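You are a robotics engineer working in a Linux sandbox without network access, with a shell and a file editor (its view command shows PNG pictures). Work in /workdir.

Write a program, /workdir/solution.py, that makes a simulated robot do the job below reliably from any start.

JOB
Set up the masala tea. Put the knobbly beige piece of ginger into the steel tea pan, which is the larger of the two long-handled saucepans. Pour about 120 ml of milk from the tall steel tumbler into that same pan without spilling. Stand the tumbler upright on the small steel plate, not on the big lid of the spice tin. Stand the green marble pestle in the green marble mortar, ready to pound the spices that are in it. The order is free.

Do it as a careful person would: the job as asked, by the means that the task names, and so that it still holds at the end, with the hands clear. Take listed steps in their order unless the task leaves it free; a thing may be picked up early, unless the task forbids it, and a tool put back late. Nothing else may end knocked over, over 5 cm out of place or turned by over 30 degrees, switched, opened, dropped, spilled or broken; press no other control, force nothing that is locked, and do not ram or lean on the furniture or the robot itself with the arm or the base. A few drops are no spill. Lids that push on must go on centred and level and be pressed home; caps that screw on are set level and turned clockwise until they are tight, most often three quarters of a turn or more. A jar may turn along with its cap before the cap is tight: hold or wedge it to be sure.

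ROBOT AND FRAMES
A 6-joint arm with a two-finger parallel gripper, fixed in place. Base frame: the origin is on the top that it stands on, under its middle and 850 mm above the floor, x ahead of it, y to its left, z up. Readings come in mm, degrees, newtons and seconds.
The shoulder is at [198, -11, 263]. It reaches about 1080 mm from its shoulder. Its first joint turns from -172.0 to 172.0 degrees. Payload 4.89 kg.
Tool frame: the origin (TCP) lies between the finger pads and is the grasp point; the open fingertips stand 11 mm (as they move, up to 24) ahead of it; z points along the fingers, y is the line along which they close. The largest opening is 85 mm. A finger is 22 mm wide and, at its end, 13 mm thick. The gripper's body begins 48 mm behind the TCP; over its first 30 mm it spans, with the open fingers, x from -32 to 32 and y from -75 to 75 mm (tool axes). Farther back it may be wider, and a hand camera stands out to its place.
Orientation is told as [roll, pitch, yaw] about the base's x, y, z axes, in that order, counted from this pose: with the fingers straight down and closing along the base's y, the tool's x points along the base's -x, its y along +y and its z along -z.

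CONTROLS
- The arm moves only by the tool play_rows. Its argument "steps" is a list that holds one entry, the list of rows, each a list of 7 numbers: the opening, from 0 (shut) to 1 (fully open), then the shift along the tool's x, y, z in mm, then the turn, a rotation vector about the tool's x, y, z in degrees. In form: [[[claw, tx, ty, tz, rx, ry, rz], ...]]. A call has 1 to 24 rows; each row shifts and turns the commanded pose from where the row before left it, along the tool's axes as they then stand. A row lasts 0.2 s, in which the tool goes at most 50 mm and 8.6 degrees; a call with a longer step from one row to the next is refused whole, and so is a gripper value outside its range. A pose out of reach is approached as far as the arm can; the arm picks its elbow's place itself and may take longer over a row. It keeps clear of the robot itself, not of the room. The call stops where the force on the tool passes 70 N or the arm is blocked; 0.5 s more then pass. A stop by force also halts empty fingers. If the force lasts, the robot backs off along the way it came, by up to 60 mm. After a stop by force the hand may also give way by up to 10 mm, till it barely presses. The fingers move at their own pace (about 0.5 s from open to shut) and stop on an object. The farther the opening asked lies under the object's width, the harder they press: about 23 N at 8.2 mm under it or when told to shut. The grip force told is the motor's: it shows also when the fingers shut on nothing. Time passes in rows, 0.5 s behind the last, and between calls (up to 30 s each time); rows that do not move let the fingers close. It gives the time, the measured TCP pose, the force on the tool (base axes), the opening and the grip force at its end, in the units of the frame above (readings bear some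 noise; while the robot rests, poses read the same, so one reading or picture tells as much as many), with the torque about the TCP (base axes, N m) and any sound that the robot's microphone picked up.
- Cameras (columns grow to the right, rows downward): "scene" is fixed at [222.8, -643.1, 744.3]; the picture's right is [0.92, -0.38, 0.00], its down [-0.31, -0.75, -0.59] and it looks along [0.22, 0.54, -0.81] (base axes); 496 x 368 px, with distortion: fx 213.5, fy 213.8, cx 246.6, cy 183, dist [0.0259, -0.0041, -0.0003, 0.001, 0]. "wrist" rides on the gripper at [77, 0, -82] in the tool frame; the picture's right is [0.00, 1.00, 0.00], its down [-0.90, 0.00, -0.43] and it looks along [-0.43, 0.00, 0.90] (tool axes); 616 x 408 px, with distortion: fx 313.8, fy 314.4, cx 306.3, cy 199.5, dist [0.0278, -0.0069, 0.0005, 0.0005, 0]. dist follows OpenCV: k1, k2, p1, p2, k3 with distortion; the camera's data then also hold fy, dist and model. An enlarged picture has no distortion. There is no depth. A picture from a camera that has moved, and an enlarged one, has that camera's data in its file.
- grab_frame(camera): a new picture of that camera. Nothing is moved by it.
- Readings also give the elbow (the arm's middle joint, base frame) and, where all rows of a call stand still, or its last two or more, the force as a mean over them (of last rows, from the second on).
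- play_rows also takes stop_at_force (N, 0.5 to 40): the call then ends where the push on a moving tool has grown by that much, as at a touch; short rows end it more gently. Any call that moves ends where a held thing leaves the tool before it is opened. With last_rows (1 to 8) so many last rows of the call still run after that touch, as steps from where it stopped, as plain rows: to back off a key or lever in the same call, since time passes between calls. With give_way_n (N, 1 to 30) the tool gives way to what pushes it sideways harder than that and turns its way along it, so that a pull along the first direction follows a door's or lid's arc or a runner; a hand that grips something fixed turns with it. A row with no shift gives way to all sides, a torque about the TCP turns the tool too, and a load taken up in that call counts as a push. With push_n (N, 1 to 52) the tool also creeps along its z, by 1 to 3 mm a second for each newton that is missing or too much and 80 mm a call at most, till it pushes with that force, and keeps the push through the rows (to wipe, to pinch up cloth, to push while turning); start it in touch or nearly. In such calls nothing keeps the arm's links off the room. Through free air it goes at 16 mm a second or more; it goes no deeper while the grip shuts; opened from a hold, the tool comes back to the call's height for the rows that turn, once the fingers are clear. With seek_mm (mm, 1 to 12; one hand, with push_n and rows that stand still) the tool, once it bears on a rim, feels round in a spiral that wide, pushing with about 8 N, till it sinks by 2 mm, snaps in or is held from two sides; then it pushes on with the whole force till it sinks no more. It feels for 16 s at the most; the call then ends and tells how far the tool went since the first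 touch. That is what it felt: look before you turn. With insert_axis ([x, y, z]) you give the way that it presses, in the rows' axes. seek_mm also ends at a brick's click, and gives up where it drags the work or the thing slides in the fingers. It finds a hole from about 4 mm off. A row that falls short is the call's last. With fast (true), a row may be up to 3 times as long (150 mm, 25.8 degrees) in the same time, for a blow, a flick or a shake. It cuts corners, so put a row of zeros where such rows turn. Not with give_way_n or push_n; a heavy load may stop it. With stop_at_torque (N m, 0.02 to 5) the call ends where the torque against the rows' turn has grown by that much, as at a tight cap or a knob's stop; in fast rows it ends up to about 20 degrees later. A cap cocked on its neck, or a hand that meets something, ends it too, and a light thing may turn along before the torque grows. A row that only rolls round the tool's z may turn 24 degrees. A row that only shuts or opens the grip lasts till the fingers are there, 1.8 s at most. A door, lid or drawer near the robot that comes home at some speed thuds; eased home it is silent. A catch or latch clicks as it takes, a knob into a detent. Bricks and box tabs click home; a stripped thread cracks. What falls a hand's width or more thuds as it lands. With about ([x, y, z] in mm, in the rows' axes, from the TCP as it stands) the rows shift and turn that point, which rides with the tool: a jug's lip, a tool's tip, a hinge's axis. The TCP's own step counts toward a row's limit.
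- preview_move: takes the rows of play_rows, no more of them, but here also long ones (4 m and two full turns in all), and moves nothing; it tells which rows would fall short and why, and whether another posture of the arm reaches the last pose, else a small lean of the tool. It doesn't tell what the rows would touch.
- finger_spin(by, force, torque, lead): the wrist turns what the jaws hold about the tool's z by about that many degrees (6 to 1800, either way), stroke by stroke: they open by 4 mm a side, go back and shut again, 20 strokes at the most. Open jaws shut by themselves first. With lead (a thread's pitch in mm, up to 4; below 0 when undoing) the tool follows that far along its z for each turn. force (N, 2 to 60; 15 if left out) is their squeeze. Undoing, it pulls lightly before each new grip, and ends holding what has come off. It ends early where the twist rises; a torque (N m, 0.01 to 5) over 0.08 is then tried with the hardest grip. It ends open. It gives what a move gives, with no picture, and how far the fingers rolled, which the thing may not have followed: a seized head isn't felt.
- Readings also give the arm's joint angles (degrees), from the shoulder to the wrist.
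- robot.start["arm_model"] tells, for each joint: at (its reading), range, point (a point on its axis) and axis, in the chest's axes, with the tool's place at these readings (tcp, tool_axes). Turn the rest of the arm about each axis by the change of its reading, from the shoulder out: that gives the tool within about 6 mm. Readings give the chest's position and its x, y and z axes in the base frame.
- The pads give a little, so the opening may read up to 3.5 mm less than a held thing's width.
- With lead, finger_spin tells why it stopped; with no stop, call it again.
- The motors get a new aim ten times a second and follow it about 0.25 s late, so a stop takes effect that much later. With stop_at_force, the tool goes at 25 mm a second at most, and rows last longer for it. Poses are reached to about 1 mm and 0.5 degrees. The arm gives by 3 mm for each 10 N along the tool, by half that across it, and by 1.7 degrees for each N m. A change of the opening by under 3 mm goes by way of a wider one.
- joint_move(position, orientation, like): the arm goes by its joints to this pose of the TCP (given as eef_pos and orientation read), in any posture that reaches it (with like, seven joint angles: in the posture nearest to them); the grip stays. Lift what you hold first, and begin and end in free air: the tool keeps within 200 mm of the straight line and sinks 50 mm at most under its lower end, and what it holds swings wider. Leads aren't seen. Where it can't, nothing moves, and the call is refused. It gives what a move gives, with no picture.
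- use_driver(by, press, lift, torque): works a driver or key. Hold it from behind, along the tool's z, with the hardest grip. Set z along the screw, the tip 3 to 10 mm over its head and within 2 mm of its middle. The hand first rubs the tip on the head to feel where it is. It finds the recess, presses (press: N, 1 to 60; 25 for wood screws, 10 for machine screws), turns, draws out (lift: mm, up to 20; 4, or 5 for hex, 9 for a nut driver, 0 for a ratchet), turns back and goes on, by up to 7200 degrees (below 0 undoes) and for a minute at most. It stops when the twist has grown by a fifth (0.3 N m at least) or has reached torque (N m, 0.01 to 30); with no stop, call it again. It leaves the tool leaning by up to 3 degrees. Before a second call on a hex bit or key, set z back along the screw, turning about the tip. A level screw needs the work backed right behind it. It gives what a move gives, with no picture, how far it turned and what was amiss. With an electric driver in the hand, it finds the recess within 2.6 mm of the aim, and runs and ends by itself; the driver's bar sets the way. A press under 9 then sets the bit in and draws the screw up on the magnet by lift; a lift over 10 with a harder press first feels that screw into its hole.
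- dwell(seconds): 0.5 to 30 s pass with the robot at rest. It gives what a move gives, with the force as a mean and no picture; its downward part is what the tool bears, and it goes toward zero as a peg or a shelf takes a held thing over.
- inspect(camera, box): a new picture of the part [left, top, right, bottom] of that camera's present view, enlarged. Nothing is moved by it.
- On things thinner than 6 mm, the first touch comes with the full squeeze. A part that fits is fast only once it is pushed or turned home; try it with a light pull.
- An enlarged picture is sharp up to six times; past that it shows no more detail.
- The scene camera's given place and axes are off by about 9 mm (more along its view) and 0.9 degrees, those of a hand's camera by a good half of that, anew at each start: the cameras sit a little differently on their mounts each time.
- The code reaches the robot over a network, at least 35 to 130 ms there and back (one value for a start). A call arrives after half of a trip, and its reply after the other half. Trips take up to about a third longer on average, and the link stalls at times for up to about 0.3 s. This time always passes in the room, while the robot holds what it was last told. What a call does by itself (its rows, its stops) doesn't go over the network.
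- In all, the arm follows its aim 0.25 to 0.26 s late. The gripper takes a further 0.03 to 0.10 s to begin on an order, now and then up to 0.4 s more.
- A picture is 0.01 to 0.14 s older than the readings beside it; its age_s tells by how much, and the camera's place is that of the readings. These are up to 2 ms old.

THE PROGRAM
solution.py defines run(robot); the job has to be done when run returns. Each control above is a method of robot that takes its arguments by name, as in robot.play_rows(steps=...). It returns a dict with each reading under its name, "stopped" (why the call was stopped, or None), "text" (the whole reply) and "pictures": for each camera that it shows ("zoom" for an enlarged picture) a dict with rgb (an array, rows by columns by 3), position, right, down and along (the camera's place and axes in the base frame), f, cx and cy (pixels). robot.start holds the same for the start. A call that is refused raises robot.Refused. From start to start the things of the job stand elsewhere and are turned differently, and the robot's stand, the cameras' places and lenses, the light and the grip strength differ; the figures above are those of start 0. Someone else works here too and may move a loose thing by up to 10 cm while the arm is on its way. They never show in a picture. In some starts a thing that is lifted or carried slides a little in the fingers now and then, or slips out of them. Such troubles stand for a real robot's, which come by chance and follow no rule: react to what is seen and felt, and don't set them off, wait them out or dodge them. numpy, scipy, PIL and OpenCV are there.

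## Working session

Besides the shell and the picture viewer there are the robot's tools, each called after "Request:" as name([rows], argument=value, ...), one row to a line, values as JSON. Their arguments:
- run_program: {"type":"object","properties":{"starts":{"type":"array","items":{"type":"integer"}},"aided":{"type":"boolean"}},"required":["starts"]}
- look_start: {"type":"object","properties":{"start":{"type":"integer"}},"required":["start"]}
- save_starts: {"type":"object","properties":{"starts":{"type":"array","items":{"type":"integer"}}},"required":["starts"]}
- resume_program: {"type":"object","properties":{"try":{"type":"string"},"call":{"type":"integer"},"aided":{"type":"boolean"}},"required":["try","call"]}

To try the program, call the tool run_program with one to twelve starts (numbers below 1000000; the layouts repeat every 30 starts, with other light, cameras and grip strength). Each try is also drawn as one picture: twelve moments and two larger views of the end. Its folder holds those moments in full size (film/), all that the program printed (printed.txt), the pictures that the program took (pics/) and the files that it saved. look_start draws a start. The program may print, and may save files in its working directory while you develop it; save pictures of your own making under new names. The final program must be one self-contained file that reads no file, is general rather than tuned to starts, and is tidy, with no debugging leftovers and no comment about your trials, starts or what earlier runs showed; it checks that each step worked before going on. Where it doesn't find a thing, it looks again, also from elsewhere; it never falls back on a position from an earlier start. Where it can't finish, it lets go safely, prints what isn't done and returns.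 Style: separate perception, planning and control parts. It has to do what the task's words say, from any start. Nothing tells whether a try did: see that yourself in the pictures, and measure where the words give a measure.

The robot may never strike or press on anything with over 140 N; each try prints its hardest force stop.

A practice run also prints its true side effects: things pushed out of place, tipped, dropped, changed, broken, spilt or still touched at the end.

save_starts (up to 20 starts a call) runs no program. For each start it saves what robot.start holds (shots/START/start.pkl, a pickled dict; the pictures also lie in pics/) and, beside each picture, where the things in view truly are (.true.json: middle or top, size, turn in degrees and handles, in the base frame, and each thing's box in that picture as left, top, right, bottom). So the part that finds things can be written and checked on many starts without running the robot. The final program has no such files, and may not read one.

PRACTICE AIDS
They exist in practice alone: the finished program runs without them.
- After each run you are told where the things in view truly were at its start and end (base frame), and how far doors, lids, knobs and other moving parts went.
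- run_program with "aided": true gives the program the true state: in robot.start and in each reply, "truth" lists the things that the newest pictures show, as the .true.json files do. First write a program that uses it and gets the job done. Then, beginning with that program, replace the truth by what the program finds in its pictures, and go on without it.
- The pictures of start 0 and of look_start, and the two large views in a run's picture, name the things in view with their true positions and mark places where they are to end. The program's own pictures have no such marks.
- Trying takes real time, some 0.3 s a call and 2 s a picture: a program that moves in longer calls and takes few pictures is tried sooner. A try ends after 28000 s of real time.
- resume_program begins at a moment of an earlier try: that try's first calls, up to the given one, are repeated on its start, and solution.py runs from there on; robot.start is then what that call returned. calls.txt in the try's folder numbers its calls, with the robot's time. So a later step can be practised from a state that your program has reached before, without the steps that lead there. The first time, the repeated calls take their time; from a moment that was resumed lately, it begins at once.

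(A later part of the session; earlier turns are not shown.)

```bash
cd /workdir; cat src/p1_see.py
```

```text
# ======================================================================================
# Perception: calibrated pictures, and finding the things in them
# ======================================================================================

Piece = namedtuple("Piece", "centre axis")              # the pestle's axis runs from head to knob
Hold = namedtuple("Hold", "name foot axis")             # a held thing, in the tool frame
Fit = namedtuple("Fit", "centre axis support")


class Counter(namedtuple("Counter", "along inward front wall")):
    """The worktop: its two directions, and how far inward its front edge and the wall are."""

    def point(self, u, v, z=0.0):
        return u * self.along + v * self.inward + z * UP

    def holds(self, points, border=0.0):
        depth = points @ self.inward
        return (depth > self.front + border) & (depth < self.wall - border)


class View:
    """A picture with its camera's geometry.

    mount corrects the camera's given place (shift, then turn, in the hand's axes), and
    neutral is the colour that grey things have in this camera.
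    """

    def __init__(self, picture, hand_axes=np.eye(3), mount=np.zeros(6), neutral=None):
        self.picture, self.hand_axes = picture, hand_axes
        self.focal = np.array([picture["f"], picture.get("fy", picture["f"])])
        self.middle = np.array([picture["cx"], picture["cy"]])
        self.dist = np.array(picture.get("dist", np.zeros(5)), float)
        self.rgb = np.asarray(picture["rgb"], np.float32) + 6
        self.size = np.array(self.rgb.shape[1::-1])
        self.light = np.log(self.rgb.mean(-1))
        self.neutral = self.dark_tint() if neutral is None else neutral
        self.remount(mount)

    def remount(self, mount):
        axes = np.array([self.picture[k] for k in ("right", "down", "along")], float)
        self.eye = self.picture["position"] + self.hand_axes @ mount[:3]
        self.axes = axes @ turn(self.hand_axes @ mount[3:]).T
        return self

    def dark_tint(self):
        """The colour of the darker parts of the picture, which are mostly the grey worktop."""
        low, high = np.percentile(self.light, (12, 40))
        pixels = self.rgb[(self.light >= low) & (self.light <= high)]
        return np.median(pixels / pixels.mean(1, keepdims=True), axis=0)

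    def colours(self):
        """The white-balanced picture, and its log ratios of red to green and green to blue."""
        rgb = cv2.GaussianBlur(self.rgb / self.neutral.astype(np.float32), (0, 0), 0.7)
        return rgb, np.log(rgb[..., 0] / rgb[..., 1]), np.log(rgb[..., 1] / rgb[..., 2])

    def project(self, points):
        local = (points - self.eye) @ self.axes.T
        depth = np.maximum(local[..., 2], 1e-3)
        x, y = np.clip(local[..., 0] / depth, -2, 2), np.clip(local[..., 1] / depth, -2, 2)
        k1, k2, p1, p2 = self.dist[:4]
        r2 = x * x + y * y
        gain = 1 + k1 * r2 + k2 * r2 * r2
        return np.stack([x * gain + 2 * p1 * x * y + p2 * (r2 + 2 * x * x),
                         y * gain + 2 * p2 * x * y + p1 * (r2 + 2 * y * y)], -1) * self.focal + self.middle

    def inside(self, pixels, border=2):
        return ((pixels >= border) & (pixels <= self.size - 1 - border)).all(-1)

    def shows(self, point, border=20):
        return bool(self.inside(self.project(point), border))

    def rays(self, pixels):
        flat = ((np.asarray(pixels, float) - self.middle) / self.focal).reshape(-1, 1, 2)
        flat = cv2.undistortPoints(flat, np.eye(3), self.dist).reshape(-1, 2)
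        return unit(np.column_stack([flat, np.ones(len(flat))]) @ self.axes)

    def on_level(self, pixels, z):
        """Where these pixels' rays meet the height z."""
        rays = self.rays(pixels)
        return self.eye + rays * (z - self.eye[2]) / np.minimum(rays[:, 2:], -1e-3)

    def sample(self, image, pixels):
        pixels = pixels.astype(np.float32)
        return cv2.remap(image.astype(np.float32), pixels[..., 0], pixels[..., 1], cv2.INTER_LINEAR,
                         borderMode=cv2.BORDER_REPLICATE)

    def outline(self, centre, radius, bottom, top):
        """The mask of the pixels that an upright cylinder covers."""
        mask = np.zeros(self.light.shape, np.uint8)
        points = np.vstack([circle(at_height(centre, z), UP, radius, 32)[0] for z in (bottom, top)])
        points = points[(points - self.eye) @ self.axes[2] > 10]
        if len(points) > 2:
            cv2.fillConvexPoly(mask, cv2.convexHull(self.project(points).round().astype(np.int32)), 1)
        return mask > 0


def level_grid(low, high, step, z):
    x, y = np.meshgrid(np.arange(low[0], high[0], step), np.arange(low[1], high[1], step))
    return np.stack([x, y, np.full(x.shape, float(z))], -1)


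def blobs(mask, least):
    """The pixels (column, row) of each connected patch of at least that size."""
    _, labels, stats, _ = cv2.connectedComponentsWithStats(mask.astype(np.uint8))
    return [np.argwhere(labels == i)[:, ::-1].astype(float)
            for i in np.flatnonzero(stats[1:, cv2.CC_STAT_AREA] >= least) + 1]


def spread(points):
    """The middle of level points, the compass direction of their long side, and both extents."""
    middle = points.mean(0)
    variances, directions = np.linalg.eigh(np.cov(points[:, :2].T))
    return middle, bearing(directions[:, 1]), np.sqrt(12 * np.maximum(variances[::-1], 0))


def marble_green(view):
    """How much greener than grey each pixel is, in picture units; zero for other hues."""
    rgb, red, yellow = view.colours()
    return np.where((yellow > -0.06) & (yellow < 0.24) & (red < -0.04), rgb[..., 1] - rgb[..., 0], 0)


def find_marble(view):
    """The rough place of the green marble things within the arm's reach, or None."""
    _, red, _ = view.colours()
    mask = (marble_green(view) > 10) & (red < -0.10)
    best, best_area = None, 1200.0
    for pixels in blobs(mask, 12):
        points = view.on_level(pixels, 35.0)
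        middle, _, extent = spread(points)
        area = extent.prod()
        if 250 < np.hypot(*middle[:2]) < 1100 and middle[0] > 0 and extent[0] < 260 and area > best_area:
            best, best_area = middle, area
    return best


def find_counter(views):
    """The strip of dark worktop that these hand camera pictures show, or None."""
    grid = level_grid((100, -1000), (1200, 900), 6, 0)
    votes = np.zeros(grid.shape[:2])
    for view in views:
        pixels = view.project(grid)
        light, red = view.sample(view.light, pixels), view.sample(view.colours()[1], pixels)
        seen = view.inside(pixels) & (pixels[..., 1] < 0.62 * view.size[1])
        dark = (light < np.median(light[seen]) + 0.4) & (red < 0.1)
        votes += np.where(dark, 1.0, -1.0) * seen
    points, weights = grid[votes != 0], np.sign(votes[votes != 0])
    strips = []
    for direction in np.arange(-90, 90, 0.5):
        bins = ((points @ heading(direction + 90) + 1600) / 4).astype(int)
        total = np.cumsum(np.bincount(bins, weights, 800))
        end = np.argmax(total - np.minimum.accumulate(total))
        start = end - np.argmin(total[end::-1])
        strips.append((total[end] - total[start], direction, start * 4.0 - 1596, end * 4.0 - 1596))
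    _, direction, *edges = max(strips)
    front, wall = sorted(edges, key=abs)
    side = np.sign(wall)
    if not 450 < abs(wall - front) < 1000:
        return None
    return Counter(heading(direction), side * heading(direction + 90), side * front, side * wall)


def edge_field(view, grid):
    """Edge directions on a level grid, as complex numbers of doubled angle and up to unit size."""
    pixels = view.project(grid)
    light = cv2.GaussianBlur(view.sample(view.light, pixels), (0, 0), 0.6)
    dy, dx = np.gradient(light)
    slope = dx + 1j * dy
    seen = view.inside(pixels)
    return seen * slope ** 2 / (np.abs(slope) ** 2 + 0.035 ** 2), seen


def ring_scores(view, kind, grid, step):
    """For each grid point, how well this kind of rim fits round it."""
    radius = RIMS[kind].radius
    field, seen = edge_field(view, grid)
    span = np.arange(-int(radius / step) - 3, int(radius / step) + 4) * step
    offset = span[None] + 1j * span[:, None]
    ring = np.exp(-0.5 * ((np.abs(offset) - radius) / 1.0) ** 2)
    ring /= ring.sum()
    share = signal.fftconvolve(seen.astype(np.float32), ring, "same")
    score = signal.fftconvolve(field, ring * np.exp(-2j * np.angle(offset)), "same").real
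    score /= np.maximum(share, 0.7)
    if kind == "mortar":
        band = (np.abs(np.abs(offset) - radius - 6) < 4).astype(np.float32)
        green = view.sample(view.colours()[1], view.project(grid)) < -0.07
        green = signal.fftconvolve(green * seen, band / band.sum(), "same") / np.maximum(share, 0.7)
        score = np.minimum(1.0, green + 0.1) * (score + green) / 2
    return score


def search_rim(views, kind, grid, step, allowed):
    """The three best allowed places on the grid for this kind of rim, as far as any fit."""
    scores = np.sort([ndimage.maximum_filter(ring_scores(view, kind, grid, step), 7)
                      for view in views], axis=0)
    score = allowed * ndimage.gaussian_filter(scores[-2:].mean(0), 2.0)
    places = []
    while len(places) < 3 and score.max() > 0.33:
        places.append(grid[np.unravel_index(np.argmax(score), score.shape)])
        score[np.linalg.norm(grid - places[-1], axis=-1) < 20] = 0
    return places


def fit_rim(view, kind, centre, axis=UP, reach=8.0, loose=False):
    """Fits a rim to the edges near its expected outline: sliding level, or in any way if loose."""
    radius, sign = RIMS[kind].radius, 1.0 if kind == "mortar" else -1.0
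    light = cv2.GaussianBlur(view.light, (0, 0), 0.6)
    _, outward = circle(centre, axis, radius, 96)
    scale = view.focal[0] / np.linalg.norm(centre - view.eye)
    tilts = outward[[0, 24]]

    def ring(p):
        if loose:
            return centre + p[:3] + radius * outward @ turn(p[3:] @ tilts).T
        return centre + [p[0], p[1], 0] + (radius + p[2]) * outward

    p = np.zeros(5 if loose else 3)
    for width in (reach, reach / 2, max(reach / 4, 1.5), 1.5):
        pixels = view.project(ring(p))
        normals = unit(np.roll(pixels, -1, 0) - np.roll(pixels, 1, 0) + 1e-9)[:, ::-1] * [1, -1]
        normals *= np.sign(((pixels - pixels.mean(0)) * normals).sum())
        span = max(width * scale, 2.0)
        offsets = np.linspace(-span, span, int(span * 4) + 1)
        lines = pixels[:, None] + offsets[:, None] * normals[:, None]
        slope = sign * (view.sample(light, lines + 0.7 * normals[:, None])
                        - view.sample(light, lines - 0.7 * normals[:, None]))
        best = np.argmax(slope * (1 - 0.3 * (offsets / span) ** 2), axis=1)
        seen = view.inside(pixels, 3)
        used = seen & (slope[np.arange(len(best)), best] > 0.05)
        if used.sum() < 20:
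            return Fit(centre, axis, 0.0)
        edges = lines[np.arange(len(best)), best]

        def misses(q):
            return ((view.project(ring(q)) - edges) * normals).sum(1)[used]

        p = optimize.least_squares(lambda q: np.append(misses(q), 0 if loose else 2 * scale * q[2]),
                                   p, loss="cauchy", f_scale=max(span / 5, 0.5)).x
    support = (np.abs(misses(p)) < max(0.9, 0.5 * scale)).sum() / max(seen.sum(), 64)
    if loose:
        return Fit(centre + p[:3], turn(p[3:] @ tilts) @ axis, support)
    return Fit(centre + [p[0], p[1], 0], axis, support if abs(p[2]) < 1.5 + 0.03 * radius else 0.0)


def calibrate(sightings, mount):
    """The hand camera's mount error that makes all sightings of each rim agree on one place.

    A sighting is (view, label of the rim's stay at one place, its height, its middle's pixel).
    """
    labels = sorted({s[1] for s in sightings})
    which = np.array([labels.index(s[1]) for s in sightings])

    def places(mount):
        return np.array([view.remount(mount).on_level(pixel, z)[0, :2]
                         for view, _, z, pixel in sightings])

    first = places(mount)
    noise = np.array([0.2 + (view.eye[2] - z) / 1200 for view, _, z, _ in sightings])[:, None]

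    def misses(p):
        errors = (places(p[:6]) - p[6:].reshape(-1, 2)[which]) / noise
        return np.concatenate([errors.ravel(), p[:6] / [6, 6, 6, 0.6, 0.6, 0.6]])

    p = np.concatenate([mount] + [np.median(first[which == i], 0) for i in range(len(labels))])
    for scale in (8.0, 2.0):
        p = optimize.least_squares(misses, p, loss="cauchy", f_scale=scale, ftol=1e-4).x
    return p[:6]


def find_handle(views, pan):
    """The compass direction of the pan's handle: the spoke with an edge along both its sides."""
    grid = level_grid(pan[:2] - 240, pan[:2] + 240, 2.0, 212.0)
    directions = np.arange(-180.0, 180.0, 1.0)
    along, across = np.meshgrid(np.arange(90.0, 215.0, 4.0), np.arange(-14.0, 15.0, 2.0))
    spokes = (pan + along[..., None] * heading(directions)[:, None, None]
              + across[..., None] * heading(directions + 90)[:, None, None])
    cells = np.round((spokes - grid[0, 0]) / 2.0).astype(int)
    total = np.zeros(len(directions))
    for view in views:
        field = edge_field(view, grid)[0][cells[..., 1], cells[..., 0]]
        lines = -(field * np.exp(-2j * np.radians(directions))[:, None, None]).real.mean(2)
        total += np.minimum(lines[:, :5].max(1), lines[:, -5:].max(1))
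    return directions[np.argmax(ndimage.gaussian_filter1d(total, 1.5, mode="wrap"))]


def ginger_patches(view, hidden=False):
    """The pixels of each beige patch."""
    rgb, red, yellow = view.colours()
    mask = (yellow > 0.22) & (yellow - red > 0.13) & (red > 0.02) & (red < 0.22)
    mask &= (rgb[..., 1] - rgb[..., 2] > 11) & ~np.asarray(hidden)
    return blobs(cv2.morphologyEx(mask.astype(np.uint8), cv2.MORPH_CLOSE, np.ones((3, 3))), 25)


def find_ginger(view, floor, hidden=False):
    """All patches of the ginger's colour and size, taken to lie on a surface at that height."""
    found = []
    for pixels in ginger_patches(view, hidden):
        if view.inside(pixels).all():
            middle, direction, extent = spread(view.on_level(pixels, floor + GINGER_HEIGHT / 2))
            if 16 < extent[0] < 38 and 11 < extent[1] < 29:
                found.append(Piece(middle, heading(direction)))
    return found


def pestle_cover(view, rays, pestle):
    """For each ray, how far the pestle covers it, from 0 to 1."""
    eye = view.eye - pestle.centre
    along = rays @ pestle.axis
    nearest = (along * (eye @ pestle.axis) - rays @ eye) / np.maximum(1 - along ** 2, 1e-3)
    ends = np.sort([(s * PESTLE_HALF * pestle.axis - eye) @ rays.T for s in (-1, 1)], axis=0)
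    depth = np.clip(nearest, *ends)[:, None] + np.linspace(-14, 14, 9)
    s = eye @ pestle.axis + depth * along[:, None]
    out = np.sqrt(np.maximum(eye @ eye + 2 * depth * (rays @ eye)[:, None] + depth ** 2 - s ** 2, 0))
    gap = np.maximum(out - np.interp(s, *PESTLE_PROFILE.T), np.abs(s) - PESTLE_HALF).min(1)
    return 0.5 - 0.5 * np.tanh(gap / max(0.6, np.linalg.norm(eye) / view.focal[0]))


def fit_pestle(view, model, starts, hidden=False, stiffness=0.0):
    """Fits the outline of model(parameters) to the green pixels, from the best of these starts.

    Gives the pestle, and the share of its outline's area by which the picture disagrees.
    """
    guesses = [model(np.array(start, float)) for start in starts]
    region = np.zeros(view.light.shape, np.uint8)
    scale = view.focal[0] / np.linalg.norm(guesses[0].centre - view.eye)
    for guess in guesses:
        ends = view.project(guess.centre + np.outer([-1, 1], PESTLE_HALF * guess.axis)).round()
        cv2.line(region, *(tuple(int(v) for v in end) for end in ends), 1, int(56 * scale) + 1)
    stride = max(1, int(round(scale * 0.9)))
    rows, columns = np.nonzero(((region > 0) & ~np.asarray(hidden))[::stride, ::stride])
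    green = marble_green(view)[::stride, ::stride][rows, columns]
    if (green > 6).sum() < 30:
        return guesses[0], 1.0
    green = np.clip(green / np.percentile(green[green > 6], 75) * 2.5 - 0.5, 0, 1)
    rays = view.rays(np.column_stack([columns, rows]) * stride)
    costs = [((pestle_cover(view, rays, guess) - green) ** 2).sum() for guess in guesses]
    fits = []
    for index in np.argsort(costs)[:2]:
        start = np.array(starts[index], float)
        fit = optimize.least_squares(
            lambda q: np.append(pestle_cover(view, rays, model(start + q)) - green, stiffness * q),
            np.full(len(start), 0.01), max_nfev=25, ftol=1e-4)
        fits.append((2 * fit.cost, tuple(start + fit.x)))
    cost, best = min(fits)
    pestle = model(np.array(best))
    return pestle, cost / max(pestle_cover(view, rays, pestle).sum(), 1.0)


def mortar_outline(view, mortar):
    if mortar is None:
        return np.zeros(view.light.shape, bool)
    return (view.outline(mortar, MORTAR_RADIUS + 2, 22, RIMS["mortar"].height)
            | view.outline(mortar, MORTAR_RADIUS - 10, 0, 22))


def find_loose_pestle(view, mortar):
    """The pestle where it lies or stands on the worktop, and its misfit."""
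    hidden = mortar_outline(view, mortar)
    mask = (marble_green(view) > 10) & (view.colours()[1] < -0.09) & ~hidden
    found = [(None, 1.0)]
    for pixels in blobs(cv2.morphologyEx(mask.astype(np.uint8), cv2.MORPH_CLOSE, np.ones((3, 3))), 120):
        middle, direction, extent = spread(view.on_level(pixels, PESTLE_RADIUS))
        if extent[0] > 150 or not 12 < extent[1] < 55:
            continue
        if extent[0] > 55:
            found.append(fit_pestle(view, lambda q: Piece(at_height(q, PESTLE_RADIUS), heading(q[2])),
                                    [(*middle[:2], direction), (*middle[:2], direction + 180)], hidden))
        if found[-1][1] > 0.1:
            found.append(fit_pestle(view, lambda q: Piece(at_height(q, PESTLE_HALF), UP),
                                    [view.on_level(pixels, 60.0).mean(0)[:2]], hidden))
    return min(found, key=lambda f: f[1])


def find_pestle_in_mortar(view, mortar):
    """The pestle standing or leaning head down in the mortar, and its misfit."""
    def model(q):
        axis = turn([q[2], q[3], 0]) @ UP
        foot = MORTAR_FLOOR + 1 + 14 * np.hypot(*axis[:2])
        return Piece(at_height(mortar[:2] + q[:2], foot) + PESTLE_HALF * axis, axis)

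    height = RIMS["mortar"].height
    hidden = mortar_outline(view, mortar) & ~view.outline(mortar, RIMS["mortar"].radius - 3, height, height)
    starts = [(x, y, 0, 0) for x in (-7, 0, 7) for y in (-7, 0, 7)]
    starts += [(0, 0, *(34 * heading(direction)[:2])) for direction in np.arange(0.0, 360.0, 20.0)]
    return fit_pestle(view, model, starts, hidden, stiffness=0.3)


def find_held_pestle(view, frame, hold, mortar):
    """How the pestle sits in the hand now, allowing for a slide and a swing; and the misfit."""
    place, axes = frame

    def model(q):
        axis = turn([0, q[2], 0]) @ hold.axis
        centre = hold.foot + PESTLE_HALF * hold.axis + q[0] * axis + q[1] * np.cross(axis, [0, 1, 0])
        return Piece(place + axes @ centre, axes @ axis)

    starts = [(slide, 0, swing) for slide in (0, -10, 10) for swing in (0, -15, 15)]
    pestle, misfit = fit_pestle(view, model, starts, mortar_outline(view, mortar), stiffness=0.5)
    foot = pestle.centre - PESTLE_HALF * pestle.axis
    return Hold("pestle", axes.T @ (foot - place), axes.T @ pestle.axis), misfit


def find_held_tumbler(view, frame, hold):
    """How the tumbler sits in the hand now, from its rim; and the share of the rim that fits."""
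    place, axes = frame
    height = RIMS["tumbler"].height
    best = None
    for swing, slide in ((0, 0), (0, 7), (9, 0), (-9, 0), (9, 9), (-9, 9), (0, 15), (18, 0), (-18, 0)):
        frame_now = axes @ turn([0, swing, 0])
        fit = fit_rim(view, "tumbler", place + frame_now @ (hold.foot + (height - slide) * hold.axis),
                      frame_now @ hold.axis, reach=6.0, loose=True)
        if best is None or fit.support > best.support:
            best = fit
        if best.support > 0.8:
            break
    axis = unit(axes.T @ best.axis * [1, 0, 1])
    return Hold("tumbler", (axes.T @ (best.centre - place) - height * axis) * [1, 0, 1], axis), best.support


class Kitchen:
    """What the pictures have shown: the hand camera's calibration, and where the things are."""

    def __init__(self):
        self.mount, self.neutral = np.zeros(6), None
        self.sightings, self.stays = [], dict.fromkeys(RIMS, 0)
        self.counter = self.burner = self.handle = None
        self.things = {}

    def place(self, name):
        return self.things[name].centre if name in self.things else None

    def view(self, picture, hand_axes):
        return View(picture, hand_axes, self.mount, self.neutral)

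    def stove_point(self, u, v):
        return at_height(self.burner, 0) + self.counter.point(u, v)

    def on_stove(self, point):
        if self.burner is None:
            return False
        offset = point - self.stove_point(*STOVE_MIDDLE)
        return (abs(offset @ self.counter.along) < STOVE_HALF[0] - 5
                and abs(offset @ self.counter.inward) < STOVE_HALF[1] - 10)

    def read_counter(self, views):
        self.neutral = np.median([view.dark_tint() for view in views], axis=0)
        for view in views:
            view.neutral = self.neutral
        self.counter = find_counter(views) or self.counter

    def read_survey(self, views):
        """Finds all things anew from pictures that cover the worktop."""
        known, self.things = self.things, {}
        seen = {}
        for kind in RIMS:
            fits = self.rim_fits(views, kind, known[kind].centre) if kind in known else []
            if len(fits) < 2:
                fits = self.rim_search(views, kind, self.counter.point(650, self.counter.front + 330), 620)
            if fits:
                seen[kind] = fits
                self.things[kind] = Piece(np.median([fit.centre for _, fit in fits], axis=0), UP)
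        self.note_rims(seen)
        for view in views:
            view.remount(self.mount)
        if self.burner is None:
            self.counter = find_counter(views) or self.counter
        if "pan" in self.things:
            self.handle = heading(find_handle(views, self.place("pan")))
            self.burner = self.place("pan") if self.burner is None else self.burner
        self.search(views, "pestle")
        self.search(views, "ginger")

    def rim_fits(self, views, kind, guess, reach=12.0):
        fits = [(view, fit_rim(view, kind, guess, reach=reach)) for view in views if view.shows(guess, 8)]
        return [(view, fit) for view, fit in fits if fit.support > 0.55]

    def rim_search(self, views, kind, middle, span):
        """The fits of the best candidate within span of the middle that is none of the other things."""
        step = 2.0
        grid = level_grid(middle[:2] - span, middle[:2] + span, step, RIMS[kind].height)
        allowed = self.counter.holds(grid, -30) & (np.abs(grid[..., :2] - [20, 0]) > [140, 200]).any(-1)
        for other in set(RIMS) & set(self.things) - {kind}:
            if {kind, other} != {"tumbler", "plate"}:
                allowed &= (np.linalg.norm(grid[..., :2] - self.place(other)[:2], axis=-1)
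                            > RIMS[other].radius + 0.6 * RIMS[kind].radius)
        candidates = [self.rim_fits(views, kind, place) for place in search_rim(views, kind, grid, step, allowed)]
        return max(candidates, key=lambda fits: sum(fit.support ** 3 for _, fit in fits), default=[])

    def note_rims(self, seen):
        """Takes in new fits of rims: refines the calibration with them, then sets the places."""
        pixels = {kind: [view.project(fit.centre) for view, fit in fits] for kind, fits in seen.items()}
        if len(self.sightings) < 36:
            for kind in set(seen) & {"mortar", "pan", "tumbler", "plate"}:
                self.stays[kind] += len(seen[kind]) > 1 or apart(seen[kind][0][1].centre, self.place(kind)) > 6
                self.sightings += [(view, (kind, self.stays[kind]), fit.centre[2], pixel)
                                   for (view, fit), pixel in zip(seen[kind], pixels[kind]) if fit.support > 0.75]
            if self.sightings:
                self.mount = calibrate(self.sightings, self.mount)
        for kind, fits in seen.items():
            places = [view.remount(self.mount).on_level(pixel, fit.centre[2])[0]
                      for (view, fit), pixel in zip(fits, pixels[kind])]
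            self.things[kind] = Piece(np.median(places, axis=0), UP)

    def ginger_candidates(self, view):
        """The ginger-like pieces on the worktop or the stove, outside the vessels."""
        hidden = mortar_outline(view, self.place("mortar"))
        for kind in {"tin", "cup", "pan"} & set(self.things):
            hidden |= view.outline(self.place(kind), RIMS[kind].radius + 4,
                                   PAN_FLOOR if kind == "pan" else 0, RIMS[kind].height)
        found = [piece for floor in (0.0, STOVE_TOP) for piece in find_ginger(view, floor, hidden)
                 if self.on_stove(piece.centre) == (floor > 0)]
        return [piece for piece in found
                if self.counter.holds(piece.centre, -25) and 220 < np.hypot(*piece.centre[:2]) < 1130]

    def pestle_candidate(self, view):
        pestle, misfit = find_loose_pestle(view, self.place("mortar"))
        if misfit > 0.12 and "mortar" in self.things and view.shows(self.place("mortar"), 50):
            return min((pestle, misfit), find_pestle_in_mortar(view, self.place("mortar")), key=lambda f: f[1])
        return pestle, misfit

    def search(self, views, name):
        """Takes the best candidate in these pictures as the thing's place, if there is one."""
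        if name == "pestle":
            pestle, misfit = min(map(self.pestle_candidate, views), key=lambda f: f[1])
            if misfit < 0.25:
                self.things[name] = pestle
        elif name == "ginger":
            found = [piece for view in views for piece in self.ginger_candidates(view)]
            if found:
                self.things[name] = max(found, key=lambda a: sum(apart(a.centre, b.centre) < 12 for b in found))
        else:
            fits = self.rim_search(views, name, self.place(name), 240)
            if fits:
                self.things[name] = Piece(fits[-1][1].centre, UP)

    def confirm(self, view, name):
        """Whether the picture shows the thing where it is expected; if so, its place is refined."""
        expected = self.things[name]
        if name in RIMS:
            fits = self.rim_fits([view], name, expected.centre, 8.0)
            if fits:
                self.note_rims({name: fits})
            return bool(fits)
        if name == "ginger":
            found = self.ginger_candidates(view)
        else:
            pestle, misfit = self.pestle_candidate(view)
            found = [pestle] if misfit < 0.16 and angle_between(pestle.axis, expected.axis) < 6 else []
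        found = [piece for piece in found if np.linalg.norm(piece.centre - expected.centre) < 8]
        if found:
            self.things[name] = found[0]
        return bool(found)

    def ginger_is_in_pan(self, view):
        pan = self.place("pan")
        return any(apart(piece.centre, pan) < RIMS["pan"].radius for piece in find_ginger(view, PAN_FLOOR))
```

```bash
cd /workdir; cat src/p2_plan.py src/p3_control.py
```

```text
# ======================================================================================
# Planning: the arm's kinematics, clearances, routes and grasps
# ======================================================================================

SHOULDER = np.array([60.0, 0.0, 263.0])     # on the first joint's axis
UPPER_ARM, FOREARM, WRIST_SIDE, WRIST_LINK, WRIST_TO_TOOL = 425.0, 392.2, 133.5, 100.0, 242.0
WINDOW_SILL = 125.0                         # how far things on the wall stand out from it
JOINT_LIMITS = np.array([(-150, 120), (-80, 105), (14, 160), (-55, 255), (12, 168), (-170, 170)])


def solve_arm(poses):
    """Joint angles of the elbow-up posture (NaN out of reach), and the skeleton's points."""
    axes = pose_axes(poses)
    x, z = axes[..., 0], axes[..., 2]
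    wrist = poses[:, :3] - WRIST_TO_TOOL * z - SHOULDER
    with np.errstate(invalid="ignore"):
        pan = bearing(wrist) - np.degrees(np.arcsin(WRIST_SIDE / np.hypot(*wrist[:, :2].T)))
        ahead, side = heading(pan), heading(pan + 90)
        link = unit(np.cross(z, side))
        knuckle = wrist - WRIST_LINK * link
        reach, rise = (knuckle * ahead).sum(1), knuckle[:, 2]
        bend = np.arccos((reach ** 2 + rise ** 2 - UPPER_ARM ** 2 - FOREARM ** 2)
                         / (2 * UPPER_ARM * FOREARM))
    lean = np.arctan2(reach, rise) - np.arctan2(FOREARM * np.sin(bend),
                                                UPPER_ARM + FOREARM * np.cos(bend))
    nod = np.degrees(lean + bend - np.arctan2((link * ahead).sum(1), link[:, 2])) + 90
    swing = np.degrees(np.arccos((z * side).sum(1)))
    roll = np.degrees(np.arctan2((np.cross(x, link) * z).sum(1), -(link * x).sum(1)))
    joints = np.stack([pan, np.degrees(lean), np.degrees(bend), (nod + 80) % 360 - 80, swing, roll], 1)
    elbow = UPPER_ARM * (ahead * np.sin(lean)[:, None] + UP * np.cos(lean)[:, None])
    return joints, dict(side=side, link=link, wrist=wrist + SHOULDER,
                        knuckle=knuckle + SHOULDER, elbow=elbow + SHOULDER)


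def hand_shape(opening, hold=None):
    """Balls (x, y, z, radius) in the tool frame that outline the gripper, its camera and its load."""
    y, tip = opening / 2, fingertip(opening)
    knuckle = 62 + 7 * opening / MAX_OPENING
    balls = []
    for s in (-1, 1):
        balls += [(x, s * (y + t), tip - d, 0) for x in (-11, 0, 11) for t in (0, 13)
                  for d in (0, 12, 25, 37)]
        for x in (-14, 0, 14):
            balls += [(x, s * (y + 22), tip - 42, 1), (x, s * (y + 32), tip - 50, 1),
                      (x, s * max(knuckle, y + 32), tip - 72, 2), (x, s * knuckle, tip - 98, 2)]
        balls += [(s * 32, t, -48, 2) for t in (-30, 0, 30)]
        balls += [(s * 19, t * (y + 8), tip - 44, 1) for t in (-1, 1)]
    balls += [(0, 0, z, 48) for z in (-97, -130, -165, -200, -240, -260)]
    balls += [(50, 0, -98, 16), (82, 0, -92, 30)]
    if hold is not None and hold.name == "tumbler":
        for t in np.linspace(0, 1, 5):
            ring = circle(hold.foot + t * RIMS["tumbler"].height * hold.axis, hold.axis,
                          TUMBLER_FOOT + t * (RIMS["tumbler"].radius - TUMBLER_FOOT), 12)[0]
            balls += [(*point, 0) for point in ring]
    elif hold is not None:
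        steps = np.linspace(14, 87, 6) if hold.name == "pestle" else [0]
        balls += [(*(hold.foot + s * hold.axis), 14) for s in steps]
    return np.array(balls, float)


def between(a, b, count):
    t = np.linspace(0, 1, count)[None, :, None]
    return a[:, None] * (1 - t) + b[:, None] * t


def segment_distance(points, a, b):
    along = (b - a)[:, None]
    offset = points - a[:, None]
    t = np.clip((offset * along).sum(-1) / (along * along).sum(-1), 0, 1)
    return np.linalg.norm(offset - t[..., None] * along, axis=-1)


def prism_distance(level, vertical):
    """The signed distance to a prism, from those to its outline and to its top."""
    return (np.hypot(np.maximum(level, 0), np.maximum(vertical, 0))
            + np.minimum(np.maximum(level, vertical), 0))


def post(centre, radius, top):
    return lambda p: prism_distance(np.hypot(p[..., 0] - centre[0], p[..., 1] - centre[1]) - radius,
                                    p[..., 2] - top)


def block(centre, yaw, half_length, half_depth, top, corner=14.0):
    def distance(p):
        offset = p - at_height(centre, 0)
        level = prism_distance(np.abs(offset @ heading(yaw)) - half_length + corner,
                               np.abs(offset @ heading(yaw + 90)) - half_depth + corner) - corner
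        return prism_distance(level, p[..., 2] - top)
    return distance


def rod(a, b, radius):
    def distance(p):
        t = np.clip((p - a) @ (b - a) / ((b - a) @ (b - a)), 0, 1)
        return np.linalg.norm(p - a - t[..., None] * (b - a), axis=-1) - radius
    return distance


def vessel(rim, inner, outer, floor):
    """A round vessel that narrows toward the worktop."""
    def distance(p):
        r = np.hypot(p[..., 0] - rim[0], p[..., 1] - rim[1])
        outside = r - outer + 0.45 * np.clip(24 - p[..., 2], 0, 24)
        wall = prism_distance(np.maximum(outside, inner - r), p[..., 2] - rim[2])
        return np.minimum(wall, prism_distance(outside, p[..., 2] - floor))
    return distance


class Room:
    """What the arm has to keep clear of, as signed distance functions by name."""

    def __init__(self, kitchen, without=()):
        solids = {"stand": block((20, 0), 0, 145, 235, 108)}
        counter = kitchen.counter
        if counter is not None:
            solids["wall"] = lambda p: counter.wall - WINDOW_SILL - p @ counter.inward
        if kitchen.burner is not None:
            solids["stove"] = block(kitchen.stove_point(*STOVE_MIDDLE), bearing(counter.along) - 2,
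                                    *STOVE_HALF, STOVE_TOP + 1)
            solids["burner"] = post(kitchen.burner, 97, PAN_FLOOR - 3)
            for number, knob in enumerate(STOVE_KNOBS):
                solids[f"knob {number}"] = post(kitchen.stove_point(*knob), 26, STOVE_TOP - 3)
        for name, (centre, axis) in kitchen.things.items():
            if name == "pan":
                solids[name] = vessel(centre, 71, 77, PAN_FLOOR)
                solids["handle"] = rod(at_height(centre + 90 * kitchen.handle, 198),
                                       at_height(centre + 219 * kitchen.handle, 218), 15)
            elif name == "mortar":
                solids[name] = vessel(centre, 36, MORTAR_RADIUS, MORTAR_FLOOR)
            elif name == "pestle":
                solids[name] = rod(centre - 39 * axis, centre + 39 * axis, PESTLE_RADIUS + 1)
            elif name == "ginger":
                solids[name] = post(centre, 15, centre[2] + GINGER_HEIGHT / 2)
            else:
                solids[name] = post(centre, RIMS[name].radius + 2, centre[2] + 1)
        self.solids = {name: solid for name, solid in solids.items() if name not in without}

    def distance(self, points):
        return np.min([solid(points) for solid in self.solids.values()], axis=0)

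    def clearance(self, poses, shape):
        """Each pose's least gap to the room; far below zero where the arm cannot take the pose."""
        joints, arm = solve_arm(poses)
        hand = poses[:, None, :3] + np.einsum("nij,mj->nmi", pose_axes(poses), shape[:, :3])
        side = arm["side"]
        forearm = arm["elbow"] + 7 * side, arm["knuckle"] - 127 * side
        upper_arm = SHOULDER + 138 * side, arm["elbow"] + 138 * side
        links = np.concatenate([between(arm["wrist"], arm["knuckle"] - 15 * arm["link"], 4),
                                between(arm["knuckle"], arm["knuckle"] - 145 * side, 4),
                                between(*forearm, 8)], 1)
        points = np.concatenate([hand, links], 1)
        radii = np.concatenate([shape[:, 3], np.full(links.shape[1], 62.0)])
        gap = (self.distance(points) - radii).min(1)
        base = np.broadcast_to(SHOULDER, side.shape)
        for a, b, radius in ((*forearm, 52), (*upper_arm, 68), (base, upper_arm[0], 75),
                             (base - 200 * UP, base, 85)):
            to_arm = (segment_distance(hand, a, b) - shape[:, 3]).min(1) - radius
            gap = np.minimum(gap, 20 + 2 * to_arm)          # the arm's own shape needs less margin
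        with np.errstate(invalid="ignore"):
            possible = ((joints > JOINT_LIMITS[:, 0]) & (joints < JOINT_LIMITS[:, 1])).all(1)
            possible &= (points[..., 2] - radii).min(1) > -2.0
        return np.where(possible, gap, -1e3)


def straight(a, b):
    """Closely spaced poses along the straight line from a to b."""
    change = b - a
    change[3] = wrap(change[3])
    count = int(max(np.linalg.norm(change[:3]) / 6, np.abs(change[3:]).max() / 3)) + 2
    return a + np.linspace(0, 1, count)[:, None] * change


def sweep(a, b):
    """Poses from a to b round the first joint, with the hand turning the way its wrist allows."""
    def arm_plane(radius, azimuth):
        return azimuth - np.degrees(np.arcsin(np.minimum(WRIST_SIDE / radius, 1)))

    def polar(pose):
        radius, azimuth = apart(pose, SHOULDER), bearing(pose[:3] - SHOULDER)
        return np.array([radius, azimuth, pose[2],
                         wrap(pose[3] - 180 - arm_plane(radius, azimuth)), pose[4]])

    p, q = polar(a), polar(b)
    count = int(max(np.linalg.norm(b[:3] - a[:3]) / 12, np.abs(q - p)[3:].max() / 3)) + 2
    share = np.linspace(0, 1, count)
    radius, azimuth, z, yaw, pitch = (p + share[:, None] * (q - p)).T
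    place = SHOULDER + radius[:, None] * heading(azimuth)
    poses = np.column_stack([place[:, :2], z, yaw + 180 + arm_plane(radius, azimuth), pitch])
    if (np.abs(solve_arm(poses)[0][:, 4] - 90) > 68).any():     # dip the fingers under the wrist's axis
        poses[:, 4] -= np.maximum(pitch - 66, 0) * np.minimum(5 * np.minimum(share, 1 - share), 1)
    return poses


def plain_routes(a, b):
    """Ways from a to b, the lowest first: across; up, across and down; or round through open space."""
    heights = [z for z in (130, 170, 210, 250, 290, 330, 380) if z > min(a[2], b[2])]
    for z in [0] + heights:
        rise, sink = (make_pose(at_height(p, max(p[2], z)), *p[3:]) for p in (a, b))
        yield np.vstack([straight(a, rise)[:-1], sweep(rise, sink), straight(sink, b)[1:]])
    across = sweep(a, b)
    for middle in across[[len(across) // 2, -1, 0]]:
        radius = np.clip(apart(middle, SHOULDER), 480, 620)
        for z in (250, 330, 400):
            via = make_pose(at_height(SHOULDER + radius * heading(bearing(middle[:3] - SHOULDER)), z), *middle[3:])
            yield np.vstack([sweep(a, via), sweep(via, b)[1:]])


def sidestep_routes(a, b):
    """Ways that begin or end with a level step, to get out from under something or in under it."""
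    for direction in heading(np.arange(0.0, 360.0, 60.0)):
        out, into = shifted(a, 90 * direction), shifted(b, 90 * direction)
        for route in plain_routes(out, b):
            yield np.vstack([straight(a, out)[:-1], route])
        for route in plain_routes(a, into):
            yield np.vstack([route, straight(into, b)[1:]])


def plan_route(room, a, b, shape, routes=plain_routes, margin=30.0):
    """The first way from a to b that keeps the margin, else the clearest if it will do, else None."""
    wanted = min(room.clearance(np.array([a, b]), shape).min() - 1, margin)
    best, best_gap = None, max(min(wanted, wanted / 2), -50)
    for route in routes(a, b):
        if not (np.abs(np.diff(solve_arm(route)[0], axis=0)) < 40).all():
            continue
        gap = room.clearance(route, shape).min()
        if gap >= max(wanted, -50):
            return route
        if gap > best_gap:
            best, best_gap = route, gap
    return best


def first_reachable(room, start, paths, shape):
    """The first of the paths whose beginning can be reached, and the route there; or None."""
    for routes, count in ((plain_routes, 20), (sidestep_routes, 4)):
        for path in paths[:count]:
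            route = plan_route(room, start, path[0], shape, routes)
            if route is not None:
                return path, route
    return None


def rank(room, options, shape):
    """The clear paths among the (penalty, path of poses) options, the best first.

    Besides its penalty, an option pays for tight gaps, a stretched elbow and a strained wrist.
    """
    paths = np.array([path for _, path in options])
    poses = paths.reshape(-1, 5)
    gaps = np.concatenate([room.clearance(part, shape) for part in np.array_split(poses, len(poses) // 400 + 1)])
    gaps = gaps.reshape(len(paths), -1).min(1)
    joints = np.nan_to_num(solve_arm(poses)[0]).reshape(len(paths), -1, 6)
    strain = np.maximum(35 - joints[..., 2], 0) + 0.6 * np.maximum(np.abs(joints[..., 4] - 90) - 45, 0)
    costs = np.array([penalty for penalty, _ in options]) + strain.max(1) + 300 / (np.maximum(gaps, 0) + 3)
    clear = (gaps > 1.0) & (np.ptp(joints[..., 5], axis=1) < 150)
    return [paths[index] for index in np.argsort(costs) if clear[index]]


def view_pose(target, distance, yaw, slant, lift=0.0):
    """The pose whose camera sees the target along a ray slanted from straight down toward yaw.

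    The target shows lift degrees above the picture's middle.
    """
    eye = target - distance * (heading(yaw) * sind(slant) - UP * cosd(slant))
    return pose_with(CAMERA_IN_HAND, eye, yaw, slant - lift + CAMERA_TILT)


def view_options(room, target, distance, yaw, slant=0.0, hold=None, firm=False, earlier=()):
    """Poses that give a free view of the target, near the wished one and unlike earlier ones."""
    lift = 0.0 if hold is None else 21.0
    slants = slant + np.array([0, 15, -15, 30, -30, 45])
    if hold is not None and hold.name == "tumbler":
        slants = [upright_pitch(hold) - 28 + lift - CAMERA_TILT]
    options = []
    for swing in np.arange(-180.0, 180.0, 20.0):
        for candidate in slants:
            pose = view_pose(target, distance, yaw + swing, candidate, lift)
            eye = pose[:3] + pose_axes(pose) @ CAMERA_IN_HAND
            gap = room.distance(target + np.linspace(0.2, 1, 12)[:, None] * (eye - target)).min()
            options.append((0.6 * abs(candidate - slant) + (0.3 if firm else 0.04) * abs(swing)
                            + 2.0 * max(20 - gap, 0)
                            + sum(40 * (angle_between(unit(eye - target), unit(other - target)) < 20)
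                                  for other in earlier), [pose]))
    return options


def approach(pose, distance):
    """The straight way in along the fingers."""
    return [backed_off(pose, d) for d in np.linspace(distance, 0, 5)]


def descent(pose, height):
    return [shifted(pose, h * UP) for h in np.linspace(height, 0, 5)]


def low_grasp(point, floor, yaw, pitch, width):
    """The pose with its pads round a low point and the fingertips' corners just off the floor."""
    z = floor + 1.0 + fingertip(width) * cosd(pitch) + 11 * abs(sind(pitch))
    x = -8 * sind(pitch)
    return pose_with(np.array([x, 0, (z + x * sind(pitch) - point[2]) / cosd(pitch)]), point, yaw, pitch)


def ginger_grasps(ginger):
    """From above or leaning, best with the fingers closing across the piece."""
    floor = ginger.centre[2] - GINGER_HEIGHT / 2
    return [(0.4 * abs(pitch) + 12 * abs(sind(2 * swing)) + 6 * abs(sind(swing)),
             approach(low_grasp(ginger.centre, floor, bearing(ginger.axis) + swing, pitch, 20), 70))
            for swing in np.arange(0.0, 360.0, 15.0) for pitch in (0, 12, -12, 24, -24, 36, -36, 46)]


def ginger_releases(pan, hold):
    """Down into the pan, as deep as the knuckles allow."""
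    return [(0.8 * drop + 0.1 * abs(ahead),
             descent(pose_with(hold.foot, at_height(pan + ahead * heading(yaw), PAN_FLOOR + 8 + drop), yaw, pitch),
                     150 - drop))
            for yaw in np.arange(0.0, 360.0, 15.0) for pitch in (15, 25, 35)
            for ahead in (0, 15, 30) for drop in (8, 16, 24, 36)]


def tumbler_grasps(rim):
    """From the side, above the milk's weight, with the palm just clear of the rim."""
    point = rim.centre - 34.5 * UP
    return [(2 * (80 - pitch), approach(make_pose(point - 5 * heading(yaw), yaw, pitch), distance))
            for yaw in np.arange(0.0, 360.0, 6.0) for pitch, distance in ((80, 100), (75, 90), (70, 80))]


def pestle_grasps(pestle):
    """Near the knob and leaning over it, so that the hand can then hold the pestle on end."""
    rise = np.degrees(np.arcsin(np.clip(pestle.axis[2], -1, 1)))
    yaws = np.arange(0.0, 360.0, 15.0) if rise > 80 else [bearing(-pestle.axis)]
    options = []
    for yaw in yaws:
        for along in (22.0, 27.0, 32.0, 37.0, 41.0):
            point = pestle.centre + along * pestle.axis
            for lean in (42.0, 50.0, 35.0, 58.0, 28.0, 21.0, 14.0, 7.0, 0.0):
                for flip, sign in ((0, 1), (180, -1))[lean < 20:]:
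                    pitch = sign * (lean - rise)
                    pose = (low_grasp(point, 1.0, yaw + flip, pitch, 30) if point[2] < 20
                            else pose_with(np.array([0, 0, 12.0]), point, yaw + flip, pitch))
                    penalty = 0.8 * (along - 22) + 0.7 * abs(lean - 42) + 40 * (sign < 0)
                    options += [(penalty, approach(pose, 75)), (penalty + 3, descent(pose, 75))]
    return options


def upright_pitch(hold):
    """The hand's pitch at which the held thing is upright."""
    return np.degrees(np.arctan2(hold.axis[0], -hold.axis[2]))


def standing(hold, foot, yaw):
    """The pose in which the held thing stands upright with its foot at that point."""
    return pose_with(hold.foot, foot, yaw, upright_pitch(hold))


def stand_options(hold, foot, height):
    """Straight down onto the foot's place, then out along the fingers."""
    poses = [standing(hold, foot + 6 * UP, yaw) for yaw in np.arange(0.0, 360.0, 6.0)]
    return [(0.0, descent(pose, height - 6) + approach(pose, 100)[-2::-1]) for pose in poses]


def milk_held(tilt):
    """The millilitres that the tumbler can hold at this tilt."""
    bottom, lip, depth = TUMBLER_INSIDE
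    z = (np.arange(200) + 0.5) / 200 * depth
    radius = bottom + (lip - bottom) * z / depth
    shore = np.clip((lip - (depth - z) * cosd(tilt) / sind(tilt)) / radius, -1, 1)
    return (radius ** 2 * (np.arccos(shore) - shore * np.sqrt(1 - shore ** 2))).mean() * depth / 1000


def tilt_holding(millilitres):
    tilts = np.arange(100.0, 4.0, -1.0)
    return float(np.interp(millilitres, [milk_held(tilt) for tilt in tilts], tilts))


def pour_pose(hold, spot, yaw, tilt):
    """The pose at this tilt with the lip over the spot, and the tumbler's foot above the pan's rim."""
    radius, height = RIMS["tumbler"]
    lip = hold.foot + height * hold.axis + (radius - 1) * np.cross(hold.axis, [0, 1, 0])
    return pose_with(lip, spot + (14 + height * cosd(min(tilt + 5, 90))) * UP, yaw, upright_pitch(hold) - tilt)


def pour_options(hold, pan, tilt):
    """Pours from any side, best with the lip past the pan's middle so that drips fall inside."""
    return [(0.6 * (18 - ahead), [shifted(pour_pose(hold, pan + ahead * heading(yaw), yaw, 0), 15 * UP)]
             + [pour_pose(hold, pan + ahead * heading(yaw), yaw, t) for t in np.linspace(0, tilt, 5)])
            for yaw in np.arange(0.0, 360.0, 6.0) for ahead in (18, 9, 0, -10, -20)]


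# ======================================================================================
# Control: rows for the arm, the grip, weighing and pictures
# ======================================================================================

class Arm:
    """Plays paths of hand poses, and keeps the latest readings."""

    def __init__(self, robot):
        self.robot = robot
        self.reading = robot.start
        self.opening = MAX_OPENING
        self.aim = self.frame

    @property
    def frame(self):
        """The tool's measured place and axes."""
        axes = Rotation.from_euler("xyz", self.reading["orientation"], degrees=True).as_matrix()
        return np.array(self.reading["eef_pos"], float), axes @ FINGERS_DOWN

    @property
    def pose(self):
        place, axes = self.frame
        yaw = bearing(axes[:, 1]) + 90
        return make_pose(place, yaw, np.degrees(np.arctan2(axes[:, 2] @ heading(yaw), -axes[2, 2])))

    @property
    def width(self):
        return self.reading["width"]

    def _play(self, rows, **options):
        rows = [[float(v) for v in row] for row in rows]
        self.reading = self.robot.play_rows(steps=[rows], **options)
        return not self.reading["stopped"]

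    def play(self, poses, **options):
        """Plays one row for each pose; False if the arm stopped short of the last."""
        for first in range(0, len(poses), 24):
            place, axes = self.aim
            rows = []
            for pose in poses[first:first + 24]:
                new_axes = pose_axes(pose)
                rows.append([self.opening / MAX_OPENING, *axes.T @ (pose[:3] - place),
                             *Rotation.from_matrix(axes.T @ new_axes).as_rotvec(degrees=True)])
                place, axes = pose[:3], new_axes
            ran = self._play(rows, **options)
            if not ran or np.linalg.norm(self.frame[0] - place) > 6:
                self.rest()
                self.aim = self.frame
                return False
            self.aim = place, axes
        return True

    def follow(self, path, step=36.0, angle=6.0, **options):
        """Follows a path of close poses, easing in and out, by at most step and angle a row."""
        path = np.array(path)
        path[:, 3] = np.unwrap(path[:, 3], period=360)
        change = np.diff(path, axis=0)
        joints = np.nan_to_num(np.abs(np.diff(solve_arm(path)[0], axis=0))).max(1)
        cost = np.max([np.linalg.norm(change[:, :3], axis=1) / step,
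                       np.linalg.norm(change[:, 3:], axis=1) / angle, joints / 10], 0)
        cost = np.concatenate([[0], np.cumsum(cost + 1e-9)])
        count = int(np.ceil(cost[-1] + 1.4))
        calls = -(-count // 24)
        pace = np.ones((calls, -(-count // calls) + (calls > 1)))[:, :24]
        pace[:, [0, -1]] = 0.4
        marks = np.cumsum(pace) / pace.sum() * cost[-1]
        poses = np.column_stack([np.interp(marks, cost, column) for column in path.T])
        return all(self.play(part, **options) for part in np.split(poses, calls))

    def line(self, pose, step=16.0, angle=4.0, **options):
        return self.follow(straight(self.pose, pose), step, angle, **options)

    def settle(self, pose):
        """Comes to rest and takes out what is left of the error to a pose just moved to."""
        self.rest()
        if np.linalg.norm(self.frame[0] - pose[:3]) > 0.7:
            self.aim = self.frame
            self.play([pose, pose])

    def rest(self, seconds=0.5):
        self.reading = self.robot.dwell(seconds=seconds)

    def grip(self, opening, rows=1):
        """Sets the opening, gradually over so many rows."""
        steps = np.linspace(self.width, opening, rows + 1)[1:]
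        self.opening = opening
        self._play([[np.clip(w / MAX_OPENING, 0, 1)] + [0] * 6 for w in steps])

    def weigh(self, seconds):
        """The mean downward load on the tool."""
        self.rest(seconds)
        return -self.reading["mean force"][2]

    def picture(self, camera="wrist", box=None):
        """A new picture of that camera, enlarged to the box if there is one."""
        if box is None:
            self.reading = {**self.reading, **self.robot.grab_frame(camera=camera)}
            return self.reading["pictures"][camera]
        return self.robot.inspect(camera=camera, box=box)["pictures"]["zoom"]
```

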